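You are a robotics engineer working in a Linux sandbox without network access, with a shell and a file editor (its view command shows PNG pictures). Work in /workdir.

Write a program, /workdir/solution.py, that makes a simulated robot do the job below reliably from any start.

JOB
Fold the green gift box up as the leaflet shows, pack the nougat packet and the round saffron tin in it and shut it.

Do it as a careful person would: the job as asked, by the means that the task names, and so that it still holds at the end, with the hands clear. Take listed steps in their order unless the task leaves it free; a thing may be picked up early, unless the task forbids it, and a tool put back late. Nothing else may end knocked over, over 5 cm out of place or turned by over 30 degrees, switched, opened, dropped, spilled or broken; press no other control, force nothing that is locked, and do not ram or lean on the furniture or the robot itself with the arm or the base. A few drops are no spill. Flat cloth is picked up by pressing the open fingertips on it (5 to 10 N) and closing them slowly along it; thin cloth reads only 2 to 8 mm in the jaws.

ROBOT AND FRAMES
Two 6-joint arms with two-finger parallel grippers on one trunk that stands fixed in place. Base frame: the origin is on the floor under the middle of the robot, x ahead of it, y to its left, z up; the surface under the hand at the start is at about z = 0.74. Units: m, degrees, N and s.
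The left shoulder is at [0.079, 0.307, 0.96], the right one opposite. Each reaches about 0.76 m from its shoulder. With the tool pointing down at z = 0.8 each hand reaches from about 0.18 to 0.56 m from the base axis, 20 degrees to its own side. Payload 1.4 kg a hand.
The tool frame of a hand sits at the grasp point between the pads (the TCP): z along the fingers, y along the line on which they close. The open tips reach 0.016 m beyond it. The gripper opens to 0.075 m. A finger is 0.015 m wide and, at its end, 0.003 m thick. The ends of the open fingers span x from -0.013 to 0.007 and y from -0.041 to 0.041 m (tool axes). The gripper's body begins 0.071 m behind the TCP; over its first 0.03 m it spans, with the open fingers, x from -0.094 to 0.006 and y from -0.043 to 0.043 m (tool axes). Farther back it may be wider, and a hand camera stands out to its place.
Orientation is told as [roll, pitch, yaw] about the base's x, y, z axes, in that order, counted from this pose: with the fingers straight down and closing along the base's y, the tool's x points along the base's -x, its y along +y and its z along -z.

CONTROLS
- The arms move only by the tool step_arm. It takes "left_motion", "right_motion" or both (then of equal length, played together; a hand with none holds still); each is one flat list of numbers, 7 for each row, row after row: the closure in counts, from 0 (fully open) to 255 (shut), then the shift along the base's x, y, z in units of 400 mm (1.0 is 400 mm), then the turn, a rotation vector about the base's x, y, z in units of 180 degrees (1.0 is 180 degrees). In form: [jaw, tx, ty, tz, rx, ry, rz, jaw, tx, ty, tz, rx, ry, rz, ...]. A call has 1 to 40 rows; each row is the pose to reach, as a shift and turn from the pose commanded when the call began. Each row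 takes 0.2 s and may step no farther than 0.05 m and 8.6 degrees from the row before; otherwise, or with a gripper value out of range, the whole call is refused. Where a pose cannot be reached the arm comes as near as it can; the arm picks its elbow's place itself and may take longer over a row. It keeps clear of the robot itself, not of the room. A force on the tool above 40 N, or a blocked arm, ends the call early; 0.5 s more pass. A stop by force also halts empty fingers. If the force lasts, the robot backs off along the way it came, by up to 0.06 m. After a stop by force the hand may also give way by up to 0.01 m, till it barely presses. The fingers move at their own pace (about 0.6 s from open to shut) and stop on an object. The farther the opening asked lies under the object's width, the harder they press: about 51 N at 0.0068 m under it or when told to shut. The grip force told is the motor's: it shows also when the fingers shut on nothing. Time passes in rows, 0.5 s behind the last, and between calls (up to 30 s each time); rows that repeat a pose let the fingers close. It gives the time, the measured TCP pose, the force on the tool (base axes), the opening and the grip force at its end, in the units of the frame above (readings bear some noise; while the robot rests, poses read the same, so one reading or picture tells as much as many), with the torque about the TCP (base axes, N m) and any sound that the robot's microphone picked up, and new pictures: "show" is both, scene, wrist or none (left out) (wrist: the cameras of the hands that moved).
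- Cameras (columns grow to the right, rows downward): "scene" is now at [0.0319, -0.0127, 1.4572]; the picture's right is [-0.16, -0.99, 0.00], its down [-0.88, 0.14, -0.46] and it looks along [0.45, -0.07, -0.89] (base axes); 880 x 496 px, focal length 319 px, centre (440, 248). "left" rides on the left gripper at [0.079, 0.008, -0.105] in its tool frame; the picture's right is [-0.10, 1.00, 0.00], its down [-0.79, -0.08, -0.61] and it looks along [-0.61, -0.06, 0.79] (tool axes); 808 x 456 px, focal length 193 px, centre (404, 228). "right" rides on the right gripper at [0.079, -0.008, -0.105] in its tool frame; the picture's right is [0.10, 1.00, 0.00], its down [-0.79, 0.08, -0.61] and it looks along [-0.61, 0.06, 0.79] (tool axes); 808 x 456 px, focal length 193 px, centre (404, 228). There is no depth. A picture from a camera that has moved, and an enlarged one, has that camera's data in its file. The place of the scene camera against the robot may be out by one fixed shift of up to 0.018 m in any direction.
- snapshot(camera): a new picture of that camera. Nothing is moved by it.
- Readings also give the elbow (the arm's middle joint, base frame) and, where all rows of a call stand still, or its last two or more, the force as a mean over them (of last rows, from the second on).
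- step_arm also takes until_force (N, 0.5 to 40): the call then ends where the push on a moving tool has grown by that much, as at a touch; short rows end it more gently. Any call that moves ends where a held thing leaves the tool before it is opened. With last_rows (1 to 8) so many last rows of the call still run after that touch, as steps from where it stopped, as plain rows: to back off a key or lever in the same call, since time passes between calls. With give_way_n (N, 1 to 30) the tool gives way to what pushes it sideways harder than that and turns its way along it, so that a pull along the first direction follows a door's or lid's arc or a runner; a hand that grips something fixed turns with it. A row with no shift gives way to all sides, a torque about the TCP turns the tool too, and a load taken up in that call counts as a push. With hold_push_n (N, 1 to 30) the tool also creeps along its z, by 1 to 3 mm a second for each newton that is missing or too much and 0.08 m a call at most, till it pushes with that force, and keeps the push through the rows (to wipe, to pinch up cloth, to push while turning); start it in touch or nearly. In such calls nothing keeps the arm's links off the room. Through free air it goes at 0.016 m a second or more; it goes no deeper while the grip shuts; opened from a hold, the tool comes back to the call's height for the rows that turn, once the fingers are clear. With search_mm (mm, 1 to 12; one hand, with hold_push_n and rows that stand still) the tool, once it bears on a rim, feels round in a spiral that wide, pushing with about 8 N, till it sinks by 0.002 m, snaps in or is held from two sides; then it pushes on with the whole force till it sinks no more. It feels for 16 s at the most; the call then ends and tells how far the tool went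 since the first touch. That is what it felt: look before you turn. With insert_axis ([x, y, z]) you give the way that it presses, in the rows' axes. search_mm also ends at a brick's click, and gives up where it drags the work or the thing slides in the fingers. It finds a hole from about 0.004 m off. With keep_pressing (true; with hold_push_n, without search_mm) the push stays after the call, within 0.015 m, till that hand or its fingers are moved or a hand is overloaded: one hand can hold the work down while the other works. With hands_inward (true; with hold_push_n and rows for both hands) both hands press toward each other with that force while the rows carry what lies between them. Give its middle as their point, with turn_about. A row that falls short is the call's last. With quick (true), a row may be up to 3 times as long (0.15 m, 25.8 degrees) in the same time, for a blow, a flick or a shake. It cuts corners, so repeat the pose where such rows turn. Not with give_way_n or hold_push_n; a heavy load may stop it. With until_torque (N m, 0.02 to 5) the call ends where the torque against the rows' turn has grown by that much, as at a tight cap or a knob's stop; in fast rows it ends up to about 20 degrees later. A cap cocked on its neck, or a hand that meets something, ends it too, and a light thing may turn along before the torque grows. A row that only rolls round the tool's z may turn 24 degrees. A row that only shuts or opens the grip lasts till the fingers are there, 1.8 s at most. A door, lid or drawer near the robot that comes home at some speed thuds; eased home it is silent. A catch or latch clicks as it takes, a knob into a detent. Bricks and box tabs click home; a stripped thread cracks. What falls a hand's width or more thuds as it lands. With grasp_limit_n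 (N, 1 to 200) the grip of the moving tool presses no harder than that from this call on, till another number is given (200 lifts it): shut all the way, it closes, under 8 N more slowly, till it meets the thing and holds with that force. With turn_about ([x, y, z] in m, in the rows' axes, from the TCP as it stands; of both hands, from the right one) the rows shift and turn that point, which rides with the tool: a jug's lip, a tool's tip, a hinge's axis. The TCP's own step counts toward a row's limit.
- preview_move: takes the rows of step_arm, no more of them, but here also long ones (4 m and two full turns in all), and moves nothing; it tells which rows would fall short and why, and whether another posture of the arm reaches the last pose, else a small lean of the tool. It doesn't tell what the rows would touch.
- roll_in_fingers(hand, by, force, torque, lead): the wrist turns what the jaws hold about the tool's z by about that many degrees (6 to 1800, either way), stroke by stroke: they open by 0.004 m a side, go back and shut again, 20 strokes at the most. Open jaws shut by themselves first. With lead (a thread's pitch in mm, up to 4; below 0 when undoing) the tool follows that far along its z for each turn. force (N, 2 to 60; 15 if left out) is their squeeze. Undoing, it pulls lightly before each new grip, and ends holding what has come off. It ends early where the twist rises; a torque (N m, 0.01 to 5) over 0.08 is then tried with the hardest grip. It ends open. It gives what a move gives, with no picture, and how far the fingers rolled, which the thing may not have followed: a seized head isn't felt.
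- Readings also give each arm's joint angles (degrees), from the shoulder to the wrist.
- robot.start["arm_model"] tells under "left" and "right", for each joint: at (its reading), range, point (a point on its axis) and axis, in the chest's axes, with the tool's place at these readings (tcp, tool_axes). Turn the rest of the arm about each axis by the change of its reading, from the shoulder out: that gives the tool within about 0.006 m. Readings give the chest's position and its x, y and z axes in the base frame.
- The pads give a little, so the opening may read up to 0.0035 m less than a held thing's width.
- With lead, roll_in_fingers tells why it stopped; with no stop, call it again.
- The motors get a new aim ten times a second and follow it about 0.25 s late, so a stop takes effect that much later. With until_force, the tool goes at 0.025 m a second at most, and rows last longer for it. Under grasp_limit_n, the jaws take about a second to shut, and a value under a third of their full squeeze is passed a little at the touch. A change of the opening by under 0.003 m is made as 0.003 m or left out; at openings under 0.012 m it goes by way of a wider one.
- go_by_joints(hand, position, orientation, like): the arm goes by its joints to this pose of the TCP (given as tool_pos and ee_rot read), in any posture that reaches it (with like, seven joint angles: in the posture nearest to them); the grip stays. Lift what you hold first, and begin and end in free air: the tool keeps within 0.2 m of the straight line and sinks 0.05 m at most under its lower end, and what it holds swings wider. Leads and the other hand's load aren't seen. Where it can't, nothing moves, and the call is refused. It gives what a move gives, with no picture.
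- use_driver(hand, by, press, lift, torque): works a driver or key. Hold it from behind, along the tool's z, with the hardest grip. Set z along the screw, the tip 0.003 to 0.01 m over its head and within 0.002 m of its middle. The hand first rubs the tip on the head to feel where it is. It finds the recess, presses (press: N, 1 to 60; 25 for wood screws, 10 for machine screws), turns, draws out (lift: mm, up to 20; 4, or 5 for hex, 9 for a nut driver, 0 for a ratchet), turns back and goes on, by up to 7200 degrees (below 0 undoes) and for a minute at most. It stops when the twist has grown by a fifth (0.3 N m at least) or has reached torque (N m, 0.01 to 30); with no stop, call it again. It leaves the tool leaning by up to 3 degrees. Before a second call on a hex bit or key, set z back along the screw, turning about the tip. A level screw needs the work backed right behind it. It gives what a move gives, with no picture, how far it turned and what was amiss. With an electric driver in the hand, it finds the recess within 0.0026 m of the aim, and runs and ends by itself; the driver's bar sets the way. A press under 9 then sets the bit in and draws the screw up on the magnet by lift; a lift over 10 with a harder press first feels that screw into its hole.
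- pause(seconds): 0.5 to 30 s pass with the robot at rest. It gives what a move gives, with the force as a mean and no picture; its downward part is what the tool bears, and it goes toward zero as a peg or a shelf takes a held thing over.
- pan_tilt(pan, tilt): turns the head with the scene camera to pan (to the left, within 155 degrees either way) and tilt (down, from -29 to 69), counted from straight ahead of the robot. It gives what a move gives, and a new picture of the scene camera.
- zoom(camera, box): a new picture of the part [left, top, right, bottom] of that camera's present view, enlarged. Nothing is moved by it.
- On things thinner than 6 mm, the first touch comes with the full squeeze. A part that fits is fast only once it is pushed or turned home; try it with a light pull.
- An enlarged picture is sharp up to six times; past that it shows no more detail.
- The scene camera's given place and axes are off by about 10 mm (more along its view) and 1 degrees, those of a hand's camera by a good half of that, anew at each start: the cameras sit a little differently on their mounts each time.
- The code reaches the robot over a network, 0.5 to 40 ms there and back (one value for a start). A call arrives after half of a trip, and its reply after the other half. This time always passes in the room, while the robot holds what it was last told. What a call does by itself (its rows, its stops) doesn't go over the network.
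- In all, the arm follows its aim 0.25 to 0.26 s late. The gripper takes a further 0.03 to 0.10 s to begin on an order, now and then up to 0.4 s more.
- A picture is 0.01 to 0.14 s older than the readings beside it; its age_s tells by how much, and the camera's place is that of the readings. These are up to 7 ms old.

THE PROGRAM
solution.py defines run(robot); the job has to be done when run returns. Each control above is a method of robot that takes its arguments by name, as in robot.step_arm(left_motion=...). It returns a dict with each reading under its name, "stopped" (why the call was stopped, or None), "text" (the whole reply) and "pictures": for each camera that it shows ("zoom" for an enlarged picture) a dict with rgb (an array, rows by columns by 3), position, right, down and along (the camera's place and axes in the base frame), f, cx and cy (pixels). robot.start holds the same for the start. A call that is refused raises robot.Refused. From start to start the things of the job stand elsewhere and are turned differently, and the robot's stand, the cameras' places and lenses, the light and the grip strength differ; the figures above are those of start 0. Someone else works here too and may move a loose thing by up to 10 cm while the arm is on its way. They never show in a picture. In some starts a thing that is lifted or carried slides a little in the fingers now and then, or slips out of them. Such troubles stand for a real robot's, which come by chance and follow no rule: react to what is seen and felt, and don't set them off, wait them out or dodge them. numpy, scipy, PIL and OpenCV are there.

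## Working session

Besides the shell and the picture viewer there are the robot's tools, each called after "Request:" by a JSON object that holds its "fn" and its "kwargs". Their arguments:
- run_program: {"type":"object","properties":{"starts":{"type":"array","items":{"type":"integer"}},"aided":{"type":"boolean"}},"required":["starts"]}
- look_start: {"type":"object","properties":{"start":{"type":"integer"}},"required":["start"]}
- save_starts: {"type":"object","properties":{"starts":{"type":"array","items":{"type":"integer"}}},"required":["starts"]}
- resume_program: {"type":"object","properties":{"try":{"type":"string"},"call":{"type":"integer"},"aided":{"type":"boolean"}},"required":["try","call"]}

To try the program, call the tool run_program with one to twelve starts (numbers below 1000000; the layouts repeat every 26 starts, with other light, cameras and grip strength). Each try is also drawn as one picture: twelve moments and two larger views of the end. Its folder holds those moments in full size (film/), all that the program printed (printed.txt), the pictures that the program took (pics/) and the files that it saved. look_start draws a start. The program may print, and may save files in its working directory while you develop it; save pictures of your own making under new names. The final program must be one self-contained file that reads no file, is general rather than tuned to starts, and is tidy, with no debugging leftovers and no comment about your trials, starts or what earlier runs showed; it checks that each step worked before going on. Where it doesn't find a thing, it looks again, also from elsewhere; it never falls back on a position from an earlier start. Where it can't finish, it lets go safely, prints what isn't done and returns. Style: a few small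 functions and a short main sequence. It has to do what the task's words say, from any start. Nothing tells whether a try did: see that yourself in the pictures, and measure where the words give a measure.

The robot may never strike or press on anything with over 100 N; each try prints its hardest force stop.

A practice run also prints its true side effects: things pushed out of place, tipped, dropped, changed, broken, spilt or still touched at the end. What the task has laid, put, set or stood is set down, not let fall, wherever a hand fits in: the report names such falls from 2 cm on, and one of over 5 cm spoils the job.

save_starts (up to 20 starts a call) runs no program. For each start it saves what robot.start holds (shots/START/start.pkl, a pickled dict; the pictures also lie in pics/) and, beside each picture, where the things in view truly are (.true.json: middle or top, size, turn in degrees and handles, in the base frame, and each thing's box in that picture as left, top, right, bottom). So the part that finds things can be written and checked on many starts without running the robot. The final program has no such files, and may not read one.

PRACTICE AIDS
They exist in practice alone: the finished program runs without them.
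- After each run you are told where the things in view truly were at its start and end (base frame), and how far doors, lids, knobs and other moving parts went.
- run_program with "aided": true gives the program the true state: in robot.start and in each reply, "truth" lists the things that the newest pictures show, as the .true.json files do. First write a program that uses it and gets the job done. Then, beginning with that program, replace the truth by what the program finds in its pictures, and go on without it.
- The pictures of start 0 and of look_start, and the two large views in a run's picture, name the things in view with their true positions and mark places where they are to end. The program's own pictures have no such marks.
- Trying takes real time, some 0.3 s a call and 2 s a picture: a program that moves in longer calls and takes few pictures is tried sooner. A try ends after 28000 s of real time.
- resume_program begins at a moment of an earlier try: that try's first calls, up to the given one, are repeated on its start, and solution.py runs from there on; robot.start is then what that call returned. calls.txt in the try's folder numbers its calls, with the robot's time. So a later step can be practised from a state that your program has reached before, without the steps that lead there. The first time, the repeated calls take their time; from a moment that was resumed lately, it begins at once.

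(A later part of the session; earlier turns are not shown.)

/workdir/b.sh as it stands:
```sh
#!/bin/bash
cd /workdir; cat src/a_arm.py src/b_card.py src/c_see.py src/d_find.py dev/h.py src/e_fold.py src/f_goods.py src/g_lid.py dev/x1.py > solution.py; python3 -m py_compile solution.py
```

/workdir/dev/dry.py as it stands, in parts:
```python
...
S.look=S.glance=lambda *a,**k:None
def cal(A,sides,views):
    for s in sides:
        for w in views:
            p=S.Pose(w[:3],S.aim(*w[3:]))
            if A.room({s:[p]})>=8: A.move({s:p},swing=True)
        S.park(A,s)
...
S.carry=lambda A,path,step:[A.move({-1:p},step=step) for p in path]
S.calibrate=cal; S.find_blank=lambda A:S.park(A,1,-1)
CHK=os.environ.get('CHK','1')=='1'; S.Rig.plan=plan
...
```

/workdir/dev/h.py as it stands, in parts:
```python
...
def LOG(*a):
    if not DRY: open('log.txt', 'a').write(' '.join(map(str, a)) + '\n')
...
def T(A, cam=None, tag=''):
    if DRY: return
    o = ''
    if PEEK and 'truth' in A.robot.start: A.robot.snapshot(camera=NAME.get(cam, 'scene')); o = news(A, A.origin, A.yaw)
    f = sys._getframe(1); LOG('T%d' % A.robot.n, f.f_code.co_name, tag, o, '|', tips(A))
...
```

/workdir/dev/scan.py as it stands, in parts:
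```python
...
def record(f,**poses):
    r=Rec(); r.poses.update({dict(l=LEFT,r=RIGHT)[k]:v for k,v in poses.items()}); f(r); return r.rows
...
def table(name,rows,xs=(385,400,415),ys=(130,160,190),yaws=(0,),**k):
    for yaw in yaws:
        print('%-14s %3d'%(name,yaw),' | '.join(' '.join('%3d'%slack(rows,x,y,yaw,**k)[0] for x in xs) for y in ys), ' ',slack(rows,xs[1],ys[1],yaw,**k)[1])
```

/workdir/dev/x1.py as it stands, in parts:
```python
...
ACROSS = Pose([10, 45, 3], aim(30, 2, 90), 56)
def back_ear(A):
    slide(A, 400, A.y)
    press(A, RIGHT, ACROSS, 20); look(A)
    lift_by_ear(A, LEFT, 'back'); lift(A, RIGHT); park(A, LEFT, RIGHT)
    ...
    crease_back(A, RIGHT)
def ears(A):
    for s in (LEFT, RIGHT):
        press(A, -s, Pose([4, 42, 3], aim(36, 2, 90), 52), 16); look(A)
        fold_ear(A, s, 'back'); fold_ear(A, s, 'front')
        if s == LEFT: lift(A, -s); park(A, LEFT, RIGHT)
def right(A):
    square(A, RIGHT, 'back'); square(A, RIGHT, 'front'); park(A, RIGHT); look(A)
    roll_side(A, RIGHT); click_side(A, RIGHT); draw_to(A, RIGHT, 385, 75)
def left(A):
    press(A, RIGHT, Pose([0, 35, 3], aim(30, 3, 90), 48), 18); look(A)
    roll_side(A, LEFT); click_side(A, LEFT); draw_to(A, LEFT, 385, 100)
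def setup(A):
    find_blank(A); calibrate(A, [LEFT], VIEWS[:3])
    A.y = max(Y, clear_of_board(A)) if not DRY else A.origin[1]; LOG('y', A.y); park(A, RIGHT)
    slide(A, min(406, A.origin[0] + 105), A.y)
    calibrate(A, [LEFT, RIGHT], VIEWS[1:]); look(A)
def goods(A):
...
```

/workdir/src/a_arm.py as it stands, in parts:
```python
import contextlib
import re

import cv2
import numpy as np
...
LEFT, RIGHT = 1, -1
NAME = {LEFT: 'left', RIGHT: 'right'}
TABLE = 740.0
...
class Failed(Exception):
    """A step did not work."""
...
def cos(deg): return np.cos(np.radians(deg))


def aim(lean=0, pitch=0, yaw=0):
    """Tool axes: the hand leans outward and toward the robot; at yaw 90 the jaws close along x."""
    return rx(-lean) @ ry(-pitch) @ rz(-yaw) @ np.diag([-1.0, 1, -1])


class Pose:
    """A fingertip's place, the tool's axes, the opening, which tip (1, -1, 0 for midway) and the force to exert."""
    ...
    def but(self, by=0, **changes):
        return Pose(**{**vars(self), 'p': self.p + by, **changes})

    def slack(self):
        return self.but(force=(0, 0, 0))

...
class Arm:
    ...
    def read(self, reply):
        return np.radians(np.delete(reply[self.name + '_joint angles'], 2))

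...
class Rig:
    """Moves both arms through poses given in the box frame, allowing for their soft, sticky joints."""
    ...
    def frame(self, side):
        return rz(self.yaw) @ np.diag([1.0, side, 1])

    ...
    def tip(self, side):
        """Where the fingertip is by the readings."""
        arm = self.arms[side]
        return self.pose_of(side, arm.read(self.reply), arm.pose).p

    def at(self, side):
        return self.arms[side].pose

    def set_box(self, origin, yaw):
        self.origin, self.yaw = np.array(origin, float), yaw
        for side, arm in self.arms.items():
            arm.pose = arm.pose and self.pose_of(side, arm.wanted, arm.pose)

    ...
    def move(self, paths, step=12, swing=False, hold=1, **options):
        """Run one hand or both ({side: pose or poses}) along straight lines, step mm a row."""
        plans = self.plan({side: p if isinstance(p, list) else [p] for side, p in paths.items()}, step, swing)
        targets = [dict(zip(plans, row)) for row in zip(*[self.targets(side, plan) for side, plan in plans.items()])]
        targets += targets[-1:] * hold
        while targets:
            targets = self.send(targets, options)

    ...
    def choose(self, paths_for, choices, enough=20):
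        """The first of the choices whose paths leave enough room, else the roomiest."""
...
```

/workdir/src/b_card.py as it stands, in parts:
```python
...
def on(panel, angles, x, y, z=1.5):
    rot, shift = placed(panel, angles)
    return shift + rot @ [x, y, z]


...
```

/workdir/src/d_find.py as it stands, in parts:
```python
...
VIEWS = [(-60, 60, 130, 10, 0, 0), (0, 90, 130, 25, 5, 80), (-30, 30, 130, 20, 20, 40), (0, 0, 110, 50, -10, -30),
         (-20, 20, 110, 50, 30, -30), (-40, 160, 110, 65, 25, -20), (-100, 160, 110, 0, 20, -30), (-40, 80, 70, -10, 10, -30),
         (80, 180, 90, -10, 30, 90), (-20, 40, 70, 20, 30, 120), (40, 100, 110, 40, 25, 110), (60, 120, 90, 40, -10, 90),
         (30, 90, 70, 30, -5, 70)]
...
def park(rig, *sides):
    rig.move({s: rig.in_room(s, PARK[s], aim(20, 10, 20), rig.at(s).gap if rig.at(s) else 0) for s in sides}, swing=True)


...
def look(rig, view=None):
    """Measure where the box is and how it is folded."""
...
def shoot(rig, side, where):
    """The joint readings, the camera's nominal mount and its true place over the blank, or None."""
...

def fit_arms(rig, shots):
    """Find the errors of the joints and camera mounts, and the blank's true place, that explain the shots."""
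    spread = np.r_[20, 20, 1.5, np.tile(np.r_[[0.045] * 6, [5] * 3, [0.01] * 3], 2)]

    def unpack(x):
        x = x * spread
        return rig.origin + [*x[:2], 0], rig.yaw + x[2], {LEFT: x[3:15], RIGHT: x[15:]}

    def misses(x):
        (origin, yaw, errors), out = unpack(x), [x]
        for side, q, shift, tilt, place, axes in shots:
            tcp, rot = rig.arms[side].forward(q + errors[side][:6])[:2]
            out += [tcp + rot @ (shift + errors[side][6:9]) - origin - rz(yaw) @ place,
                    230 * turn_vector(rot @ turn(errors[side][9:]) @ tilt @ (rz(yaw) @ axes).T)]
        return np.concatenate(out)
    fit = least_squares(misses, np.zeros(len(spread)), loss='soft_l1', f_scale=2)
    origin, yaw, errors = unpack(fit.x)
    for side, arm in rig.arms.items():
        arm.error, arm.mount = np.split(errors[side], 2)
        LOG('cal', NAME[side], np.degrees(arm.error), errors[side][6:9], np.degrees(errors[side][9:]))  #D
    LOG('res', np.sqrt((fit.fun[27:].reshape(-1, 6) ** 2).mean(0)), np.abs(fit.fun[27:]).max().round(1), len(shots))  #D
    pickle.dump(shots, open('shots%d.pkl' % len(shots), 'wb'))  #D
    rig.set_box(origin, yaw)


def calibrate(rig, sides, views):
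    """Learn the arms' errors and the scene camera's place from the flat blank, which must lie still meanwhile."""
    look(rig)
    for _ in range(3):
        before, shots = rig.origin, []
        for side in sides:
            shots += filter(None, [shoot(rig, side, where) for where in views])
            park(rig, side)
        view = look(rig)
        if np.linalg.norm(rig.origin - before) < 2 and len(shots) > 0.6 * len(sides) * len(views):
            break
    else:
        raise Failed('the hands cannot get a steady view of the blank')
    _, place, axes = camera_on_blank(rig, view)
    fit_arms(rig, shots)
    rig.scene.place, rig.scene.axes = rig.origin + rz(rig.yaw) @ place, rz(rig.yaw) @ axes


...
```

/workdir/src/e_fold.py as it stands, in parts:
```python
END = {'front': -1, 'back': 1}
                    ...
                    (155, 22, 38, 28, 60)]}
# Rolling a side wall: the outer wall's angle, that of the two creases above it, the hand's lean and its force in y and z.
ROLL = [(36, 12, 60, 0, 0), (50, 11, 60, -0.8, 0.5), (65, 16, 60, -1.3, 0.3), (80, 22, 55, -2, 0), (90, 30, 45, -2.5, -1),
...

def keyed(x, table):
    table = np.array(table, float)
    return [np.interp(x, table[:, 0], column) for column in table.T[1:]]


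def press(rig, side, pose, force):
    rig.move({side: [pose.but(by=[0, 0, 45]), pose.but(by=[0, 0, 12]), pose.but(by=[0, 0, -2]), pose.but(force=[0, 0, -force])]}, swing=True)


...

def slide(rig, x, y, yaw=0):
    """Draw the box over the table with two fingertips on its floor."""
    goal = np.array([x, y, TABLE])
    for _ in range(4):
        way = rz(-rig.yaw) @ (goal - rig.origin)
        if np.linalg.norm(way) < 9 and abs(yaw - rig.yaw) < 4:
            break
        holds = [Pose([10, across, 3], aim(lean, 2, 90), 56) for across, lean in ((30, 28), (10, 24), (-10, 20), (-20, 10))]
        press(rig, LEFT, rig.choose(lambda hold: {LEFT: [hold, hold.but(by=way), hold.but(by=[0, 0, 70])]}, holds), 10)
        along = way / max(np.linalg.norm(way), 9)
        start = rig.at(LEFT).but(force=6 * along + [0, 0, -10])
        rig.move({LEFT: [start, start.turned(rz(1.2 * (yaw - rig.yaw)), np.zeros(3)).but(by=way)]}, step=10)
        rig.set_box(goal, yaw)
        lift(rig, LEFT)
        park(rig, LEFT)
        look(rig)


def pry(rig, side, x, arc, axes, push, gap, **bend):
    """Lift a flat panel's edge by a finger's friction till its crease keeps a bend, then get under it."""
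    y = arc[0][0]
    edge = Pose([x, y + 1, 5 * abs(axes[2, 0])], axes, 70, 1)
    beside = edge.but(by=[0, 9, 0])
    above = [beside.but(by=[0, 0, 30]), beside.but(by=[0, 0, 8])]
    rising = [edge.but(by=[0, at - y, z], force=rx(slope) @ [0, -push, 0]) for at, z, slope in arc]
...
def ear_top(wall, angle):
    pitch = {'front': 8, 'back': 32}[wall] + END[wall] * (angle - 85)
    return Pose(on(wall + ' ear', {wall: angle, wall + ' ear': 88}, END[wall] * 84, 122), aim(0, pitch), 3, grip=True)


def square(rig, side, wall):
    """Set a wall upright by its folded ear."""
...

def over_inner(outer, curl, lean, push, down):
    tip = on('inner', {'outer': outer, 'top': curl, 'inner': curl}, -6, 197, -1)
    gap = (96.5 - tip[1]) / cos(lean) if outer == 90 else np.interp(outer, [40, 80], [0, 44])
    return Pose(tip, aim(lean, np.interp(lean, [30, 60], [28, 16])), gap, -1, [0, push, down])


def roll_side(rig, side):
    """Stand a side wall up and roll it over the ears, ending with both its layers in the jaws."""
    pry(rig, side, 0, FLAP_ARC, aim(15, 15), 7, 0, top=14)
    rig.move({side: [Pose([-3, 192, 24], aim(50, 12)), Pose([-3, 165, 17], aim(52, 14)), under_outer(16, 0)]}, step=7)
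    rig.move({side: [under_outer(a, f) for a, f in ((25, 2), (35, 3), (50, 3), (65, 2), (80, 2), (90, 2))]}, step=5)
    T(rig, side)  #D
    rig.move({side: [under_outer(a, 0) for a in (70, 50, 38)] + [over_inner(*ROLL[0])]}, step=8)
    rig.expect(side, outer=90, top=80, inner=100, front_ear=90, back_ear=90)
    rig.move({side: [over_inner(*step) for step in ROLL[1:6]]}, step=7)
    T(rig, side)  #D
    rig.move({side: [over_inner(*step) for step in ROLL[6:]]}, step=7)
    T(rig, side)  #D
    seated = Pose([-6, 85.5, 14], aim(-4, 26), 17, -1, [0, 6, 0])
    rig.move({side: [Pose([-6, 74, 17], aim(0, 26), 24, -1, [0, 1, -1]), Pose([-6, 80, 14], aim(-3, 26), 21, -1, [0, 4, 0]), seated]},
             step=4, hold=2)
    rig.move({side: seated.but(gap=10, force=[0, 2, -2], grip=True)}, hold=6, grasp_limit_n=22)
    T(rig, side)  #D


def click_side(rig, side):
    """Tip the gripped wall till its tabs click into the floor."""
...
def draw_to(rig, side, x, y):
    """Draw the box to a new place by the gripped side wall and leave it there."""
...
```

```bash
cd /workdir && python3 - <<'E'
p='src/e_fold.py'; s=open(p).read()
a=s.index('def slide'); b=s.index('def pry')
s=s[:a]+'''def slide(rig, x, y, yaw=0):
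    """Draw the box over the table with a fingertip on each side flap."""
    goal, holds = np.array([x, y, TABLE]), [Pose([0, 180, 3], aim(lean, pitch, 90)) for lean, pitch in ((20, 8), (32, 12), (5, 15), (5, -5))]
    for _ in range(4):
        way = goal - rig.origin
        if np.linalg.norm(way) < 6 and abs(yaw - rig.yaw) < 1.5:
            break
        for side in NAME:
            press(rig, side, rig.choose(lambda p: {side: [p, p.but(by=way @ rig.frame(side)), p.but(by=[0, 0, 70])]}, holds), 8)
        marks = {side: rig.tip(side) for side in NAME}
        rig.set_box(goal, yaw)
        for _ in range(10):
            misses = {side: (marks[side] - rig.tip(side)) * [1, 1, 0] for side in NAME}
            LOG('  miss', *map(I, misses.values()))  #D
            if np.abs([*misses.values()]).max() < 2:
                break
            rig.move({side: rig.at(side).but(by=miss) for side, miss in misses.items()}, step=10)
        rests = {side: rig.at(side).but(p=[*rig.tip(side)[:2], 3]) for side in NAME}
        rig.move({side: [rest, rest.slack(), rest.slack().but(by=[0, 0, 70])] for side, rest in rests.items()}, hold=0)
        park(rig, LEFT, RIGHT)
        look(rig)


'''+s[b:]
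a=s.index('# Rolling a side wall'); b=s.index('def keyed')
s=s[:a]+'''# Rolling a side wall: the outer wall's angle, that of the two creases above it, the hand's lean, its opening and its force in y and z.
ROLL = [(36, 12, 60, 0, 0, 0), (50, 11, 60, 14, -0.8, 0.5), (65, 16, 60, 36, -1.3, 0.3), (80, 22, 55, 58, -2, 0), (90, 30, 45, 72, -2, -1),
        (90, 38, 36, 72, -2, -2), (90, 45, 28, 68, -2, -2.5), (90, 53, 20, 60, -1.5, -3), (90, 62, 12, 48, -1, -3.5),
        (90, 72, 5, 33, -1, -3), (90, 82, 0, 24, 0, -2)]


'''+s[b:]
s=s.replace('''def over_inner(outer, curl, lean, push, down):''','''def over_inner(outer, curl, lean, gap, push, down):''')
s=s.replace('''    gap = (96.5 - tip[1]) / cos(lean) if outer == 90 else np.interp(outer, [40, 80], [0, 44])\n''','')
s=s.replace('''    rig.move({side: [over_inner(*step) for step in ROLL[6:]]}, step=7)
''','''    rig.move({side: [over_inner(*step) for step in ROLL[6:9]]}, step=7)
    T(rig, side)  #D
    rig.move({side: [over_inner(*step) for step in ROLL[9:]]}, step=7)
''')
open(p,'w').write(s)
p='src/d_find.py'; s=open(p).read()
a=s.index('def calibrate'); b=s.index('    _, place, axes = camera_on_blank')
s=s[:a]+'''def calibrate(rig, count):
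    """Learn the arms' errors and the scene camera's place from the flat blank, which must lie still meanwhile."""
    look(rig)
    for _ in range(3):
        before, shots = rig.origin, {}
        for side in NAME:
            shots[side] = list(islice(filter(None, (shoot(rig, side, where) for where in VIEWS)), count))
            park(rig, side)
        view = look(rig)
        if np.linalg.norm(rig.origin - before) < 2 and min(map(len, shots.values())) >= count / 2:
            break
    else:
        raise Failed('the hands cannot get a steady view of the blank')
'''+s[b:]
s=s.replace("    fit_arms(rig, shots)\n","    fit_arms(rig, shots[LEFT] + shots[RIGHT])\n")
open(p,'w').write(s)
p='src/a_arm.py'; s=open(p).read()
s=s.replace("import re\n","import re\nfrom itertools import islice\n"); open(p,'w').write(s)
p='dev/x1.py'; s=open(p).read()
s=s.replace("calibrate(A, [LEFT], VIEWS[:3])","calibrate(A, 3)").replace("calibrate(A, [LEFT, RIGHT], VIEWS[1:])","calibrate(A, 13)").replace("min(406, A.origin[0] + 105), A.y)","min(410, A.origin[0] + 108), A.y, 1.5)")
s=s.replace("slide(A, 400, A.y)","slide(A, near(A), A.y, -2)").replace("def back_ear(A)","def near(A): return 408 - A.y / 5\ndef back_ear(A)")
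s=s.replace("def ears(A):\n","def ears(A):\n    slide(A, near(A), A.y, 1.5)\n")
s=s.replace("draw_to(A, RIGHT, 385, 75)","draw_to(A, RIGHT, 395, max(75, A.y - 100))").replace("draw_to(A, LEFT, 385, 100)","draw_to(A, LEFT, 385, 90)")
open(p,'w').write(s)
p='dev/dry.py'; s=open(p).read()
s=s.replace("def cal(A,sides,views):\n    for s in sides:\n        for w in views:","def cal(A,n):\n    for s in S.NAME:\n        for w in S.VIEWS[:n]:")
s=s.replace("S.calibrate=cal;","S.Rig.tip=lambda A,s:A.at(s).p\nS.calibrate=cal;")
open(p,'w').write(s)
E
./b.sh; python3 dev/dry.py 295,130 445,190 2>&1 | grep -v "square\|flatten"
```

```text
[295.0, 130.0, 740.0]
   lift_by_ear:758<front_ear:1163 rtrunk=3@5/6
   pinch:689<lift_by_ear:759 rtrunk=3@0/1
   crease_back:802<back:1173 r table/cam=-4@26/38
   crease_back:806<back:1173 r*table/cam=1@4/26
   press:681<ears:1177 l*wing/f+=4@10/24
ok
[445.0, 190.0, 740.0]
   cal:39<setup:1190 lJ4=4@17/18
   crease_back:802<back:1173 r table/cam=-4@26/38
   crease_back:806<back:1173 r*table/cam=1@4/26
   press:681<ears:1177 r*wing/f+=6@10/24
   press:681<ears:1177 l*wing/f+=7@10/23
   park:476<stages:653 l*wing/body=-0@2/14 l*back/f+=2@2/14 l*lid/f+=-1@4/14 l*back_ear/f+=-1@2/14 l*wing/f+=-1@2/14 l*front_ear/f-=4@2/14 l*lid/body=-1@2/14 l*tuck/body=1@2/14 l*tuck/f+=7@4/14
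   click_side:927<left:1185 ltrunk=-0@3/4
   click_side:931<left:1185 ltrunk=-8@2/3
   click_side:936<left:1185 ltrunk=-3@0/5
ok
```

```bash
cd /workdir/dev && cat > t2.py <<'E'
from scan import *
HL=Pose([4,42,3],aim(36,2,90),52,force=[0,0,-16])
for lean,pf in ((0,8),(8,8),(8,14),(0,16)):
    def ear_top(wall, angle):
        pitch = {'front': pf, 'back': 32}[wall] + END[wall] * (angle - 85)
        return Pose(on(wall + ' ear', {wall: angle, wall + ' ear': 88}, END[wall] * 84, 122), aim(lean, pitch), 3, grip=True)
    S.ear_top=ear_top
    for w in ('front','back'):
        table('%s %d %d'%(w,lean,pf),record(lambda A:square(A,RIGHT,w),l=HL),xs=(365,375,385),yaws=(2,))
table('roll',record(lambda A:(roll_side(A,RIGHT),click_side(A,RIGHT)),l=HL),xs=(365,375,385),yaws=(-2,2))
E
python3 t2.py
```

```text
front 0 8        2  20  30  30 |  20  16   9 |   1 -99 -99   rreach square:889
back 0 8         2  18  28  38 |  18  28  38 |  18  28  34   rtrunk let_go:696
front 8 8        2  20  30  40 |  20  30  33 |  20  19  12   rtrunk pinch:689
back 8 8         2  18  28  38 |  18  28  38 |  18  28  38   rtrunk let_go:696
front 8 14       2  10  16  23 |  10  16  23 |  10  16  23   rtrunk square:887
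back 8 14        2  18  28  38 |  18  28  38 |  18  28  38   rtrunk let_go:696
front 0 16       2   4   9  16 |   4   9  16 |   4   9  11   rtrunk square:887
back 0 16        2  18  28  38 |  18  28  38 |  18  28  34   rtrunk let_go:696
roll            -2   8  18  26 |   9  18  24 |  10  19  21   rtrunk click_side:931
roll             2  13  22  28 |  13  23  26 |  14  23  23   rtrunk click_side:931
```

```bash
cd /workdir && sed -i "s/END\[wall\] \* 84, 122), aim(0, pitch), 3, grip=True)/END[wall] * 84, 122), aim(4 - 4 * END[wall], pitch), 3, grip=True)/" src/e_fold.py && ./b.sh && python3 dev/dry.py 445,190 2>&1 | grep -v "lid/body\|flatten"
```

```text
[445.0, 190.0, 740.0]
   cal:39<setup:1190 lJ4=4@17/18
   crease_back:802<back:1173 r table/cam=-4@26/38
   crease_back:806<back:1173 r*table/cam=1@4/26
   press:681<ears:1177 r*wing/f+=6@10/24
   press:681<ears:1177 l*wing/f+=7@10/23
ok
```

Request:
{"fn": "run_program", "kwargs": {"starts": [0,4,15,23], "aided": true}}

```text
start 0: the program ran to its end; ended at 340 s after 136 calls; force stops 1, the hardest at 40 N; side effects: gift box is still touched; gift box front is still touched; gift box back is still touched; picture: runs/112_start0/film.png
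truly, at the start (base frame, m): green gift box middle [0.345, 0.05, 0.741], turned -90.0 degrees; nougat packet middle [0.385, -0.315, 0.756], turned -75.0 degrees; green gift box inside top [0.349, 0.05, 0.743], turned -90.0 degrees; round saffron tin middle [0.296, -0.338, 0.756], turned -75.0 degrees; sweets board middle [0.339, -0.327, 0.744], turned -75.0 degrees; green gift box left inner wall middle [0.345, 0.238, 0.741], turned to 0.0 degrees (shut 90.0, open 0.0); green gift box left wall top middle [0.345, 0.206, 0.741], turned to 0.0 degrees (shut 90.0, open 0.0); green gift box right inner wall middle [0.345, -0.138, 0.741], turned to 0.0 degrees (shut 90.0, open 0.0); green gift box left outer wall middle [0.345, 0.173, 0.741], turned to -0.0 degrees (shut 90.0, open 0.0); green gift box right wall top middle [0.345, -0.106, 0.741], turned to 0.0 degrees (shut 90.0, open 0.0); green gift box left front ear middle [0.26, 0.165, 0.741], turned to -0.0 degrees (shut 90.0, open 0.0); green gift box right outer wall middle [0.345, -0.073, 0.741], turned to -0.0 degrees (shut 90.0, open 0.0); green gift box left back ear middle [0.43, 0.165, 0.741], turned to 0.0 degrees (shut 90.0, open 0.0); green gift box right back ear middle [0.43, -0.065, 0.741], turned to 0.0 degrees (shut 90.0, open 0.0); green gift box right front ear middle [0.26, -0.065, 0.741], turned to -0.0 degrees (shut 90.0, open 0.0); green gift box right lid wing middle [0.516, -0.054, 0.741], turned to 0.0 degrees (shut 90.0, open 0.0)
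truly, at the end (base frame, m): green gift box middle [0.412, 0.13, 0.741], turned -86.0 degrees; nougat packet middle [0.385, -0.315, 0.756], turned -75.0 degrees; green gift box inside top [0.416, 0.13, 0.743], turned -86.0 degrees; round saffron tin middle [0.296, -0.338, 0.756], turned -75.0 degrees; green gift box back wall middle [0.498, 0.136, 0.741], turned to -0.0 degrees (shut 90.0, open 0.0); green gift box front wall middle [0.374, 0.128, 0.764], turned to 128.4 degrees (shut 90.0, open 0.0); green gift box right front ear middle [0.381, 0.013, 0.763], turned to 0.6 degrees (shut 90.0, open 0.0); green gift box left back ear middle [0.489, 0.25, 0.742], turned to 1.2 degrees (shut 90.0, open 0.0); green gift box right outer wall middle [0.42, 0.007, 0.741], turned to -0.0 degrees (shut 90.0, open 0.0); green gift box left outer wall middle [0.404, 0.253, 0.742], turned to 0.0 degrees (shut 90.0, open 0.0); green gift box left front ear middle [0.366, 0.242, 0.764], turned to -0.9 degrees (shut 90.0, open 0.0); green gift box right wall top middle [0.423, -0.025, 0.742], turned to 0.7 degrees (shut 90.0, open 0.0); green gift box lid middle [0.583, 0.141, 0.742], turned to 0.0 degrees (shut 90.0, open 0.0); green gift box left wall top middle [0.402, 0.286, 0.742], turned to 0.7 degrees (shut 90.0, open 0.0); green gift box right back ear middle [0.504, 0.021, 0.742], turned to 0.1 degrees (shut 90.0, open 0.0); green gift box left lid wing middle [0.577, 0.245, 0.742], turned to 1.3 degrees (shut 90.0, open 0.0)
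truly, parts that move: green gift box left inner wall turns from 90 (shut) to 0 (open) degrees: 0 at the start, 0 to 0.2 on the way, 0.1 at the end; green gift box left wall top turns from 90 (shut) to 0 (open) degrees: 0 at the start, -0.1 to 0.7 on the way, 0.7 at the end; green gift box right inner wall turns from 90 (shut) to 0 (open) degrees: 0 at the start, 0 to 0.2 on the way, 0.1 at the end; green gift box left outer wall turns from 90 (shut) to 0 (open) degrees: -0 at the start, -0 to 0.3 on the way, 0 at the end; green gift box right wall top turns from 90 (shut) to 0 (open) degrees: 0 at the start, -0.2 to 1 on the way, 0.7 at the end; green gift box left front ear turns from 90 (shut) to 0 (open) degrees: -0 at the start, -0.9 to -0 on the way, -0.9 at the end; green gift box right outer wall turns from 90 (shut) to 0 (open) degrees: -0 at the start, -1.2 to -0 on the way, -0 at the end; green gift box left back ear turns from 90 (shut) to 0 (open) degrees: 0 at the start, 0 to 1.2 on the way, 1.2 at the end
FAILED front: a move ended early: stopped in row 6 (left hand): the force on the tool passed its limit at 40 N (the readings ['front:1164', 'crease_front:842', 'move:251']

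start 4: the program ran to its end; ended at 908 s after 393 calls; force stops 0; side effects: gift box right dust is still touched; gift box left dust is still touched; picture: runs/112_start4/film.png
truly, at the start (base frame, m): green gift box middle [0.295, 0.1, 0.741], turned -90.0 degrees; nougat packet middle [0.39, -0.328, 0.756], turned -135.0 degrees; green gift box inside top [0.299, 0.1, 0.743], turned -90.0 degrees; round saffron tin middle [0.325, -0.262, 0.756], turned -135.0 degrees; green gift box front wall middle [0.209, 0.1, 0.741], turned to 0.0 degrees (shut 90.0, open 0.0); green gift box right outer wall middle [0.295, -0.023, 0.741], turned to -0.0 degrees (shut 90.0, open 0.0); green gift box right front ear middle [0.21, -0.015, 0.741], turned to -0.0 degrees (shut 90.0, open 0.0); green gift box back wall middle [0.381, 0.1, 0.741], turned to -0.0 degrees (shut 90.0, open 0.0); green gift box right wall top middle [0.295, -0.056, 0.741], turned to 0.0 degrees (shut 90.0, open 0.0); green gift box left front ear middle [0.21, 0.215, 0.741], turned to -0.0 degrees (shut 90.0, open 0.0); green gift box left outer wall middle [0.295, 0.223, 0.741], turned to -0.0 degrees (shut 90.0, open 0.0); green gift box right back ear middle [0.38, -0.015, 0.741], turned to 0.0 degrees (shut 90.0, open 0.0); green gift box right inner wall middle [0.295, -0.088, 0.741], turned to 0.0 degrees (shut 90.0, open 0.0); green gift box left back ear middle [0.38, 0.215, 0.741], turned to 0.0 degrees (shut 90.0, open 0.0); green gift box left wall top middle [0.295, 0.256, 0.741], turned to 0.0 degrees (shut 90.0, open 0.0); green gift box lid middle [0.466, 0.1, 0.741], turned to -0.0 degrees (shut 90.0, open 0.0)
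truly, at the end (base frame, m): green gift box middle [0.37, 0.083, 0.742], turned -91.0 degrees; nougat packet middle [0.375, 0.108, 0.752], turned 179.0 degrees; green gift box inside top [0.374, 0.083, 0.743], turned -91.0 degrees; round saffron tin middle [0.367, 0.046, 0.752], turned -176.0 degrees; green gift box left lid wing middle [0.443, 0.185, 0.854], turned to -13.2 degrees (shut 90.0, open 0.0); green gift box right lid wing middle [0.437, -0.021, 0.855], turned to -5.4 degrees (shut 90.0, open 0.0); green gift box lid middle [0.436, 0.082, 0.854], turned to -11.8 degrees (shut 90.0, open 0.0); green gift box right wall top middle [0.368, -0.007, 0.801], turned to 79.2 degrees (shut 90.0, open 0.0); green gift box left wall top middle [0.372, 0.174, 0.801], turned to 80.1 degrees (shut 90.0, open 0.0); green gift box right inner wall middle [0.368, -0.003, 0.773], turned to 100.0 degrees (shut 90.0, open 0.0); green gift box right outer wall middle [0.368, -0.01, 0.771], turned to 89.6 degrees (shut 90.0, open 0.0); green gift box left inner wall middle [0.372, 0.17, 0.773], turned to 99.1 degrees (shut 90.0, open 0.0); green gift box left outer wall middle [0.372, 0.177, 0.771], turned to 89.6 degrees (shut 90.0, open 0.0); green gift box back wall middle [0.426, 0.082, 0.771], turned to 90.6 degrees (shut 90.0, open 0.0); green gift box tuck flap middle [0.452, 0.082, 0.934], turned to -0.5 degrees (shut 90.0, open 0.0); green gift box right front ear middle [0.337, -0.006, 0.77], turned to 89.5 degrees (shut 90.0, open 0.0)
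truly, parts that move: green gift box front wall turns from 90 (shut) to 0 (open) degrees: 0 at the start, 0 to 160.4 on the way, 89.3 at the end; green gift box right outer wall turns from 90 (shut) to 0 (open) degrees: -0 at the start, -1.1 to 90.5 on the way, 89.6 at the end; green gift box right front ear turns from 90 (shut) to 0 (open) degrees: -0 at the start, -76 to 155.7 on the way, 89.5 at the end; green gift box back wall turns from 90 (shut) to 0 (open) degrees: -0 at the start, -0 to 162 on the way, 90.6 at the end; green gift box right wall top turns from 90 (shut) to 0 (open) degrees: 0 at the start, -0.1 to 89.8 on the way, 79.2 at the end; green gift box left front ear turns from 90 (shut) to 0 (open) degrees: -0 at the start, -76 to 155.9 on the way, 89.5 at the end; green gift box left outer wall turns from 90 (shut) to 0 (open) degrees: -0 at the start, -3.1 to 90.4 on the way, 89.6 at the end; green gift box right back ear turns from 90 (shut) to 0 (open) degrees: 0 at the start, -76.7 to 156 on the way, 89.5 at the end
FAILED wings: the right wing slipped from the finger ['wings:1193', 'fold_wings:1106']

start 15: the program ran to its end; ended at 443 s after 174 calls; force stops 0; side effects: gift box is still touched; picture: runs/112_start15/film.png
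truly, at the start (base frame, m): green gift box middle [0.445, 0.15, 0.741], turned -90.0 degrees; nougat packet middle [0.539, -0.248, 0.756], turned 72.0 degrees; green gift box inside top [0.449, 0.15, 0.743], turned -90.0 degrees; round saffron tin middle [0.627, -0.277, 0.756], turned 72.0 degrees; green gift box left front ear middle [0.36, 0.265, 0.741], turned to -0.0 degrees (shut 90.0, open 0.0); green gift box left inner wall middle [0.445, 0.338, 0.741], turned to 0.0 degrees (shut 90.0, open 0.0); green gift box left wall top middle [0.445, 0.306, 0.741], turned to 0.0 degrees (shut 90.0, open 0.0); green gift box left outer wall middle [0.445, 0.273, 0.741], turned to -0.0 degrees (shut 90.0, open 0.0); green gift box front wall middle [0.359, 0.15, 0.741], turned to 0.0 degrees (shut 90.0, open 0.0); green gift box left back ear middle [0.53, 0.265, 0.741], turned to 0.0 degrees (shut 90.0, open 0.0); sweets board middle [0.584, -0.263, 0.744], turned 72.0 degrees
truly, at the end (base frame, m): green gift box middle [0.39, 0.129, 0.741], turned -86.0 degrees; nougat packet middle [0.539, -0.248, 0.756], turned 72.0 degrees; green gift box inside top [0.394, 0.129, 0.743], turned -86.0 degrees; round saffron tin middle [0.627, -0.277, 0.756], turned 72.0 degrees; green gift box front wall middle [0.318, 0.124, 0.766], turned to 56.3 degrees (shut 90.0, open 0.0); green gift box left outer wall middle [0.382, 0.252, 0.742], turned to 0.0 degrees (shut 90.0, open 0.0); green gift box left front ear middle [0.311, 0.239, 0.765], turned to -0.1 degrees (shut 90.0, open 0.0); green gift box back wall middle [0.475, 0.135, 0.75], turned to 17.1 degrees (shut 90.0, open 0.0); green gift box left wall top middle [0.38, 0.285, 0.742], turned to -0.1 degrees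 (shut 90.0, open 0.0); green gift box left back ear middle [0.463, 0.247, 0.759], turned to 23.2 degrees (shut 90.0, open 0.0); green gift box left inner wall middle [0.378, 0.317, 0.742], turned to 0.1 degrees (shut 90.0, open 0.0); green gift box right front ear middle [0.333, 0.012, 0.77], turned to 19.6 degrees (shut 90.0, open 0.0); green gift box right outer wall middle [0.398, 0.006, 0.742], turned to 0.0 degrees (shut 90.0, open 0.0); green gift box right back ear middle [0.481, 0.02, 0.75], turned to 0.0 degrees (shut 90.0, open 0.0); green gift box lid middle [0.555, 0.14, 0.775], turned to -0.0 degrees (shut 90.0, open 0.0); green gift box left lid wing middle [0.549, 0.244, 0.776], turned to 1.3 degrees (shut 90.0, open 0.0)
truly, parts that move: green gift box left front ear turns from 90 (shut) to 0 (open) degrees: -0 at the start, -0.1 to -0 on the way, -0.1 at the end; green gift box left inner wall turns from 90 (shut) to 0 (open) degrees: 0 at the start, 0 to 0.2 on the way, 0.1 at the end; green gift box left wall top turns from 90 (shut) to 0 (open) degrees: 0 at the start, -0.1 to 0 on the way, -0.1 at the end; green gift box left outer wall turns from 90 (shut) to 0 (open) degrees: -0 at the start, -0 to 0.8 on the way, 0 at the end; green gift box front wall turns from 90 (shut) to 0 (open) degrees: 0 at the start, 0 to 103.5 on the way, 56.3 at the end; green gift box left back ear turns from 90 (shut) to 0 (open) degrees: 0 at the start, 0 to 45.6 on the way, 23.2 at the end; green gift box right inner wall turns from 90 (shut) to 0 (open) degrees: 0 at the start, 0 to 0.1 on the way, 0.1 at the end; green gift box right wall top turns from 90 (shut) to 0 (open) degrees: 0 at the start, -0.1 to 2.4 on the way, -0.1 at the end
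FAILED back: the right hand cannot reach [180. 155.  42.] ['back:1173', 'crease_back:784', 'move:247', 'plan:194']

start 23: the program ran to its end; ended at 588 s after 219 calls; force stops 0; side effects: gift box is still touched; picture: runs/112_start23/film.png
truly, at the start (base frame, m): green gift box middle [0.395, 0.25, 0.741], turned -90.0 degrees; nougat packet middle [0.423, -0.114, 0.756], turned -77.0 degrees; green gift box inside top [0.399, 0.25, 0.743], turned -90.0 degrees; round saffron tin middle [0.332, -0.134, 0.756], turned -77.0 degrees; green gift box front wall middle [0.309, 0.25, 0.741], turned to 0.0 degrees (shut 90.0, open 0.0); green gift box right front ear middle [0.31, 0.135, 0.741], turned to -0.0 degrees (shut 90.0, open 0.0); green gift box left front ear middle [0.31, 0.365, 0.741], turned to -0.0 degrees (shut 90.0, open 0.0); green gift box right outer wall middle [0.395, 0.127, 0.741], turned to -0.0 degrees (shut 90.0, open 0.0); green gift box left outer wall middle [0.395, 0.373, 0.741], turned to -0.0 degrees (shut 90.0, open 0.0); green gift box right wall top middle [0.395, 0.094, 0.741], turned to 0.0 degrees (shut 90.0, open 0.0); green gift box back wall middle [0.481, 0.25, 0.741], turned to -0.0 degrees (shut 90.0, open 0.0); green gift box left wall top middle [0.395, 0.406, 0.741], turned to 0.0 degrees (shut 90.0, open 0.0); green gift box right back ear middle [0.48, 0.135, 0.741], turned to 0.0 degrees (shut 90.0, open 0.0); green gift box right inner wall middle [0.395, 0.062, 0.741], turned to 0.0 degrees (shut 90.0, open 0.0); green gift box left back ear middle [0.48, 0.365, 0.741], turned to 0.0 degrees (shut 90.0, open 0.0); green gift box left inner wall middle [0.395, 0.438, 0.741], turned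 to 0.0 degrees (shut 90.0, open 0.0)
truly, at the end (base frame, m): green gift box middle [0.362, 0.202, 0.741], turned -89.0 degrees; nougat packet middle [0.423, -0.114, 0.756], turned -77.0 degrees; green gift box inside top [0.366, 0.202, 0.743], turned -89.0 degrees; round saffron tin middle [0.32, -0.146, 0.756], turned -69.0 degrees; green gift box right front ear middle [0.33, 0.108, 0.771], turned to 83.2 degrees (shut 90.0, open 0.0); green gift box left front ear middle [0.327, 0.295, 0.771], turned to 81.9 degrees (shut 90.0, open 0.0); green gift box left back ear middle [0.394, 0.296, 0.771], turned to 81.4 degrees (shut 90.0, open 0.0); green gift box right outer wall middle [0.364, 0.079, 0.742], turned to 0.0 degrees (shut 90.0, open 0.0); green gift box right back ear middle [0.398, 0.109, 0.771], turned to 81.3 degrees (shut 90.0, open 0.0); green gift box left outer wall middle [0.36, 0.325, 0.742], turned to 0.0 degrees (shut 90.0, open 0.0); green gift box back wall middle [0.421, 0.203, 0.771], turned to 85.9 degrees (shut 90.0, open 0.0); green gift box front wall middle [0.304, 0.201, 0.771], turned to 86.6 degrees (shut 90.0, open 0.0); green gift box right wall top middle [0.365, 0.046, 0.742], turned to -0.1 degrees (shut 90.0, open 0.0); green gift box left wall top middle [0.359, 0.358, 0.742], turned to -0.1 degrees (shut 90.0, open 0.0); green gift box right inner wall middle [0.365, 0.014, 0.742], turned to 0.1 degrees (shut 90.0, open 0.0); green gift box lid middle [0.444, 0.203, 0.851], turned to -18.9 degrees (shut 90.0, open 0.0)
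truly, parts that move: green gift box front wall turns from 90 (shut) to 0 (open) degrees: 0 at the start, 0 to 161 on the way, 86.6 at the end; green gift box right front ear turns from 90 (shut) to 0 (open) degrees: -0 at the start, -78 to 158.1 on the way, 83.2 at the end; green gift box left front ear turns from 90 (shut) to 0 (open) degrees: -0 at the start, -78 to 156.2 on the way, 81.9 at the end; green gift box right outer wall turns from 90 (shut) to 0 (open) degrees: -0 at the start, -1.4 to 1.2 on the way, 0 at the end; green gift box left outer wall turns from 90 (shut) to 0 (open) degrees: -0 at the start, -4.4 to 0.4 on the way, 0 at the end; green gift box right wall top turns from 90 (shut) to 0 (open) degrees: 0 at the start, -0.1 to 1.1 on the way, -0.1 at the end; green gift box back wall turns from 90 (shut) to 0 (open) degrees: -0 at the start, -0 to 162.4 on the way, 85.9 at the end; green gift box left wall top turns from 90 (shut) to 0 (open) degrees: 0 at the start, -0.1 to 1.8 on the way, -0.1 at the end
FAILED right: a move ended early: right hand out of reach, approached as far as the arm can: row 1 (row 1: the arm can't tak ['right:1181', 'square:892', 'let_go:695', 'move:251']
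```

```bash
cd /workdir; echo ==0; grep -v "^cal\|^res" runs/112_start0/log.txt | cut -c1-150 | tail -n +5; echo ==15;  grep -v "^cal\|^res" runs/112_start15/log.txt | cut -c1-150 | tail -n +8
```

```text
==0
S16 saf 1.44 (292,-352,762) 0 true-seen (4,14,3) -75.0 0
y 130.0
  miss (62,86,0) (75,-86,0)
  miss (38,52,0) (55,-59,0)
  miss (-1,-4,0) (7,-8,0)
  miss (-3,-5,0) (6,-7,0)
  miss (-4,-8,0) (2,-4,0)
  miss (-5,-7,0) (2,-4,0)
  miss (-4,-6,0) (2,-3,0)
  miss (-4,-5,0) (2,-3,0)
  miss (-4,-5,0) (2,-3,0)
  miss (-4,-4,0) (2,-3,0)
L32 slide n354 moved(-10,-20)-1 box(0,8,1)0 | 
  miss (8,19,0) (13,-19,0)
  miss (8,16,0) (13,-17,0)
  miss (8,15,0) (13,-17,0)
  miss (8,14,0) (12,-15,0)
  miss (2,3,0) (4,-5,0)
  miss (-1,-2,0) (1,-1,0)
  miss (-1,-2,0) (1,-1,0)
L43 slide n350 moved(-2,-7)-0 box(0,7,1)1 | 
  miss (1,7,0) (4,-7,0)
  miss (1,5,0) (4,-6,0)
  miss (1,4,0) (4,-6,0)
  miss (1,4,0) (4,-6,0)
  miss (1,3,0) (3,-6,0)
  miss (2,3,0) (3,-5,0)
  miss (2,3,0) (3,-5,0)
  miss (1,3,0) (3,-5,0)
  miss (1,3,0) (3,-4,0)
  miss (2,2,0) (3,-4,0)
L58 slide n350 moved(-2,-7)-0 box(0,8,1)1 | 
  miss (1,6,0) (4,-6,0)
  miss (1,4,0) (5,-5,0)
  miss (1,4,0) (4,-4,0)
  miss (1,3,0) (4,-5,0)
  miss (1,3,0) (4,-4,0)
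  miss (1,3,0) (4,-4,0)
  miss (1,2,0) (3,-4,0)
  miss (0,2,0) (3,-4,0)
  miss (0,2,0) (4,-4,0)
  miss (0,2,0) (3,-3,0)
L73 slide n352 moved(-2,-6)-1 box(0,7,1)1 | 
L74 calibrate n353 moved(0,0)-0 box(0,7,1)1 | 
L103 calibrate n352 moved(0,0)-0 box(0,7,1)1 | 
L104 setup n351 moved(0,0)-0 box(0,9,1)1 | 
== setup 104 347s
L106 front_ear n312 moved(0,0)0 box(0,9,0)1 | l(-6,2,2) w60
T110 pry up Rfe=6 box(0,9,0)1 | l(-7,2,1) w60 r(-1,-3,-8) w71
T112 pry top Rfe=26 box(-1,9,0)0 | l(-7,2,1) w60 r(-2,8,-15) w70
L114 pry n262 moved(0,0)-0 Rfe=9 box(-1,9,0)0 | l(-7,2,1) w60 r(-2,4,-1) w40
T118 lift_by_ear  Rfe=43 box(-1,9,0)0 | l(-7,2,1) w60 r(-4,0,-1) w2
T120 lift_by_ear  FW=47 box(-1,9,0)1 | l(-7,2,1) w60 r(-2,1,1) w2
L124 lift_by_ear n274 moved(0,0)0 FW=21 Rfe=23 box(-1,9,0)1 | l(-7,2,1) w60 r(-1,1,-2) w30
== front_ear 126 427s
L128 crease_front n316 moved(0,0)-0 box(0,9,0)1 | l(-6,2,0) w70
T131 crease_front  FW=39 box(0,9,0)1 | l(-6,2,1) w70 r(-1,5,-4) w0
T133 crease_front  FW=99 box(0,9,1)1 | l(-6,1,1) w70 r(0,-4,4) w0
  !134 ['stopped in row 6 (left hand): the force on the tool passed its limit at 40 N (the readings are from after the stop); the commanded pose is no
FAILED front: a move ended early: stopped in row 6 (left hand): the force on the tool passed its limit at 40 N (the readings ['front:1164', 'crease_fr
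==15
  miss (-21,-8,0) (-24,10,0)
  miss (1,1,0) (0,0,0)
L24 slide n354 moved(11,4)-0 box(-9,3,1)-0 | 
  miss (-12,-4,0) (-10,4,0)
  miss (-11,-4,0) (-10,4,0)
  miss (-6,-2,0) (-9,3,0)
  miss (1,0,0) (-3,1,0)
  miss (1,0,0) (-1,0,0)
L33 slide n353 moved(4,2)0 box(-9,3,1)0 | 
L34 calibrate n349 moved(0,0)-0 box(-9,3,1)0 | 
L63 calibrate n349 moved(0,0)0 box(-9,3,1)0 | 
L64 setup n352 moved(0,0)-0 box(-9,2,1)-0 | 
== setup 64 229s
L66 front_ear n315 moved(0,0)0 box(-9,2,0)-0 | l(-8,0,1) w60
T70 pry up Rfe=4 box(-9,2,0)-0 | l(-9,0,1) w60 r(-5,-2,-10) w71
T72 pry top Rfe=25 box(-9,2,0)-0 | l(-9,0,1) w60 r(-5,10,-16) w71
L74 pry n261 moved(0,0)-0 Rfe=7 box(-9,2,0)-0 | l(-8,0,2) w60 r(-4,2,-2) w40
T78 lift_by_ear  Rfe=44 box(-9,2,0)-0 | l(-8,0,2) w60 r(-4,0,-3) w2
T80 lift_by_ear  FW=47 box(-9,2,0)-0 | l(-8,0,2) w60 r(-4,1,1) w2
L84 lift_by_ear n279 moved(0,0)0 FW=21 Rfe=23 box(-9,2,0)-0 | l(-8,0,2) w60 r(0,-1,-2) w30
== front_ear 86 310s
L88 crease_front n319 moved(0,0)-0 box(-9,1,0)-0 | l(-7,3,1) w70
T91 crease_front  FW=42 box(-9,2,1)-0 | l(-7,3,1) w70 r(1,1,-1) w0
T93 crease_front  FW=98 box(-9,1,1)-0 | l(-7,3,2) w70 r(0,-7,4) w0
T95 crease_front  FW=104 Rfe=20 Row=-3 box(21,5,2)16 tilt 1 | l(9,6,3) w70 r(0,23,-24) w0
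L100 crease_front n264 moved(30,3)17 FW=57[92] Lfe=-0[-40] Rfe=20[-41] Row=0 box(-9,0,1)0 | 
== front 100 373s
  miss (4,5,0) (-126,20,0)
  miss (3,3,0) (-23,-1,0)
  miss (3,3,0) (-2,-3,0)
  miss (2,3,0) (0,-2,0)
  miss (3,3,0) (1,-2,0)
  miss (2,2,0) (1,-2,0)
  miss (3,2,0) (1,-2,0)
  miss (3,1,0) (1,-2,0)
  miss (2,1,0) (1,-2,0)
  miss (2,1,0) (1,-1,0)
L115 slide n272 moved(47,2)16 FW=56[91] Lfe=-0[-40] Rfe=20[-41] box(-9,1,1)0 | 
  miss (3,6,0) (-96,9,0)
  miss (2,3,0) (-26,-1,0)
  miss (2,3,0) (0,-2,0)
  miss (1,3,0) (1,-2,0)
  miss (2,2,0) (2,-2,0)
  miss (1,2,0) (2,-2,0)
L125 slide n273 moved(35,-1)12 FW=56[91] Lfe=-0[-40] Rfe=20[-41] box(-9,1,1)-1 | 
  miss (2,5,0) (-72,3,0)
  miss (2,3,0) (-25,1,0)
  miss (2,3,0) (4,0,0)
  miss (2,3,0) (4,-1,0)
  miss (1,2,0) (4,-2,0)
  miss (1,2,0) (4,-1,0)
  miss (1,1,0) (4,-1,0)
  miss (1,1,0) (3,-1,0)
  miss (1,1,0) (3,-1,0)
  miss (1,1,0) (3,-1,0)
L140 slide n271 moved(25,-3)9 FW=56[92] Lfe=-0[-39] Rfe=20[-40] box(-9,2,1)-1 | 
  miss (2,4,0) (-53,0,0)
  miss (2,3,0) (-24,0,0)
  miss (1,3,0) (0,1,0)
  miss (1,2,0) (1,0,0)
  miss (1,2,0) (1,0,0)
  miss (1,2,0) (2,0,0)
L150 slide n275 moved(17,-3)6 FW=56[92] Lfe=-0[-39] Rfe=20[-39] box(-9,2,1)-0 | 
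L152 back_ear n203 moved(0,0)-0 FW=56[93] Lfe=-0[-40] Rfe=20[-37] box(-9,1,0)0 | r(-6,4,1) w56
T156 pry up Lbe=10 box(-9,1,0)-1 | l(-2,-3,-7) w70 r(-6,4,0) w56
T158 pry top Lbe=33 box(-9,1,0)-1 | l(-3,6,-11) w70 r(-6,4,0) w56
L160 pry n195 moved(0,0)-0 FW=56[93] Lbe=12 Lfe=-0[-39] Rfe=20[-36] box(-9,2,0)-1 | l(-1,1,0) w40 r(-6,4,0) w56
T164 lift_by_ear  Lbe=45 box(-9,2,0)-1 | l(-1,-2,-1) w2 r(-6,3,0) w56
T166 lift_by_ear  BW=47 box(-10,2,0)0 | l(2,1,0) w2 r(-7,3,0) w56
L170 lift_by_ear n224 moved(-1,0)0 BW=17 FW=56[94] Lbe=23 Lfe=-0[-39] Rfe=20[-35] box(-9,1,0)-0 | l(2,1,-2) w30 r(-7,3,0) w56
== back_ear 172 635s
L174 back n237 moved(0,0)-0 FW=56[95] Lfe=-0[-38] Rfe=20[-34] box(-10,1,0)-0 | l(-6,3,0) w0
FAILED back: the right hand cannot reach [180. 155.  42.] ['back:1173', 'crease_back:784', 'move:247', 'plan:194']
```

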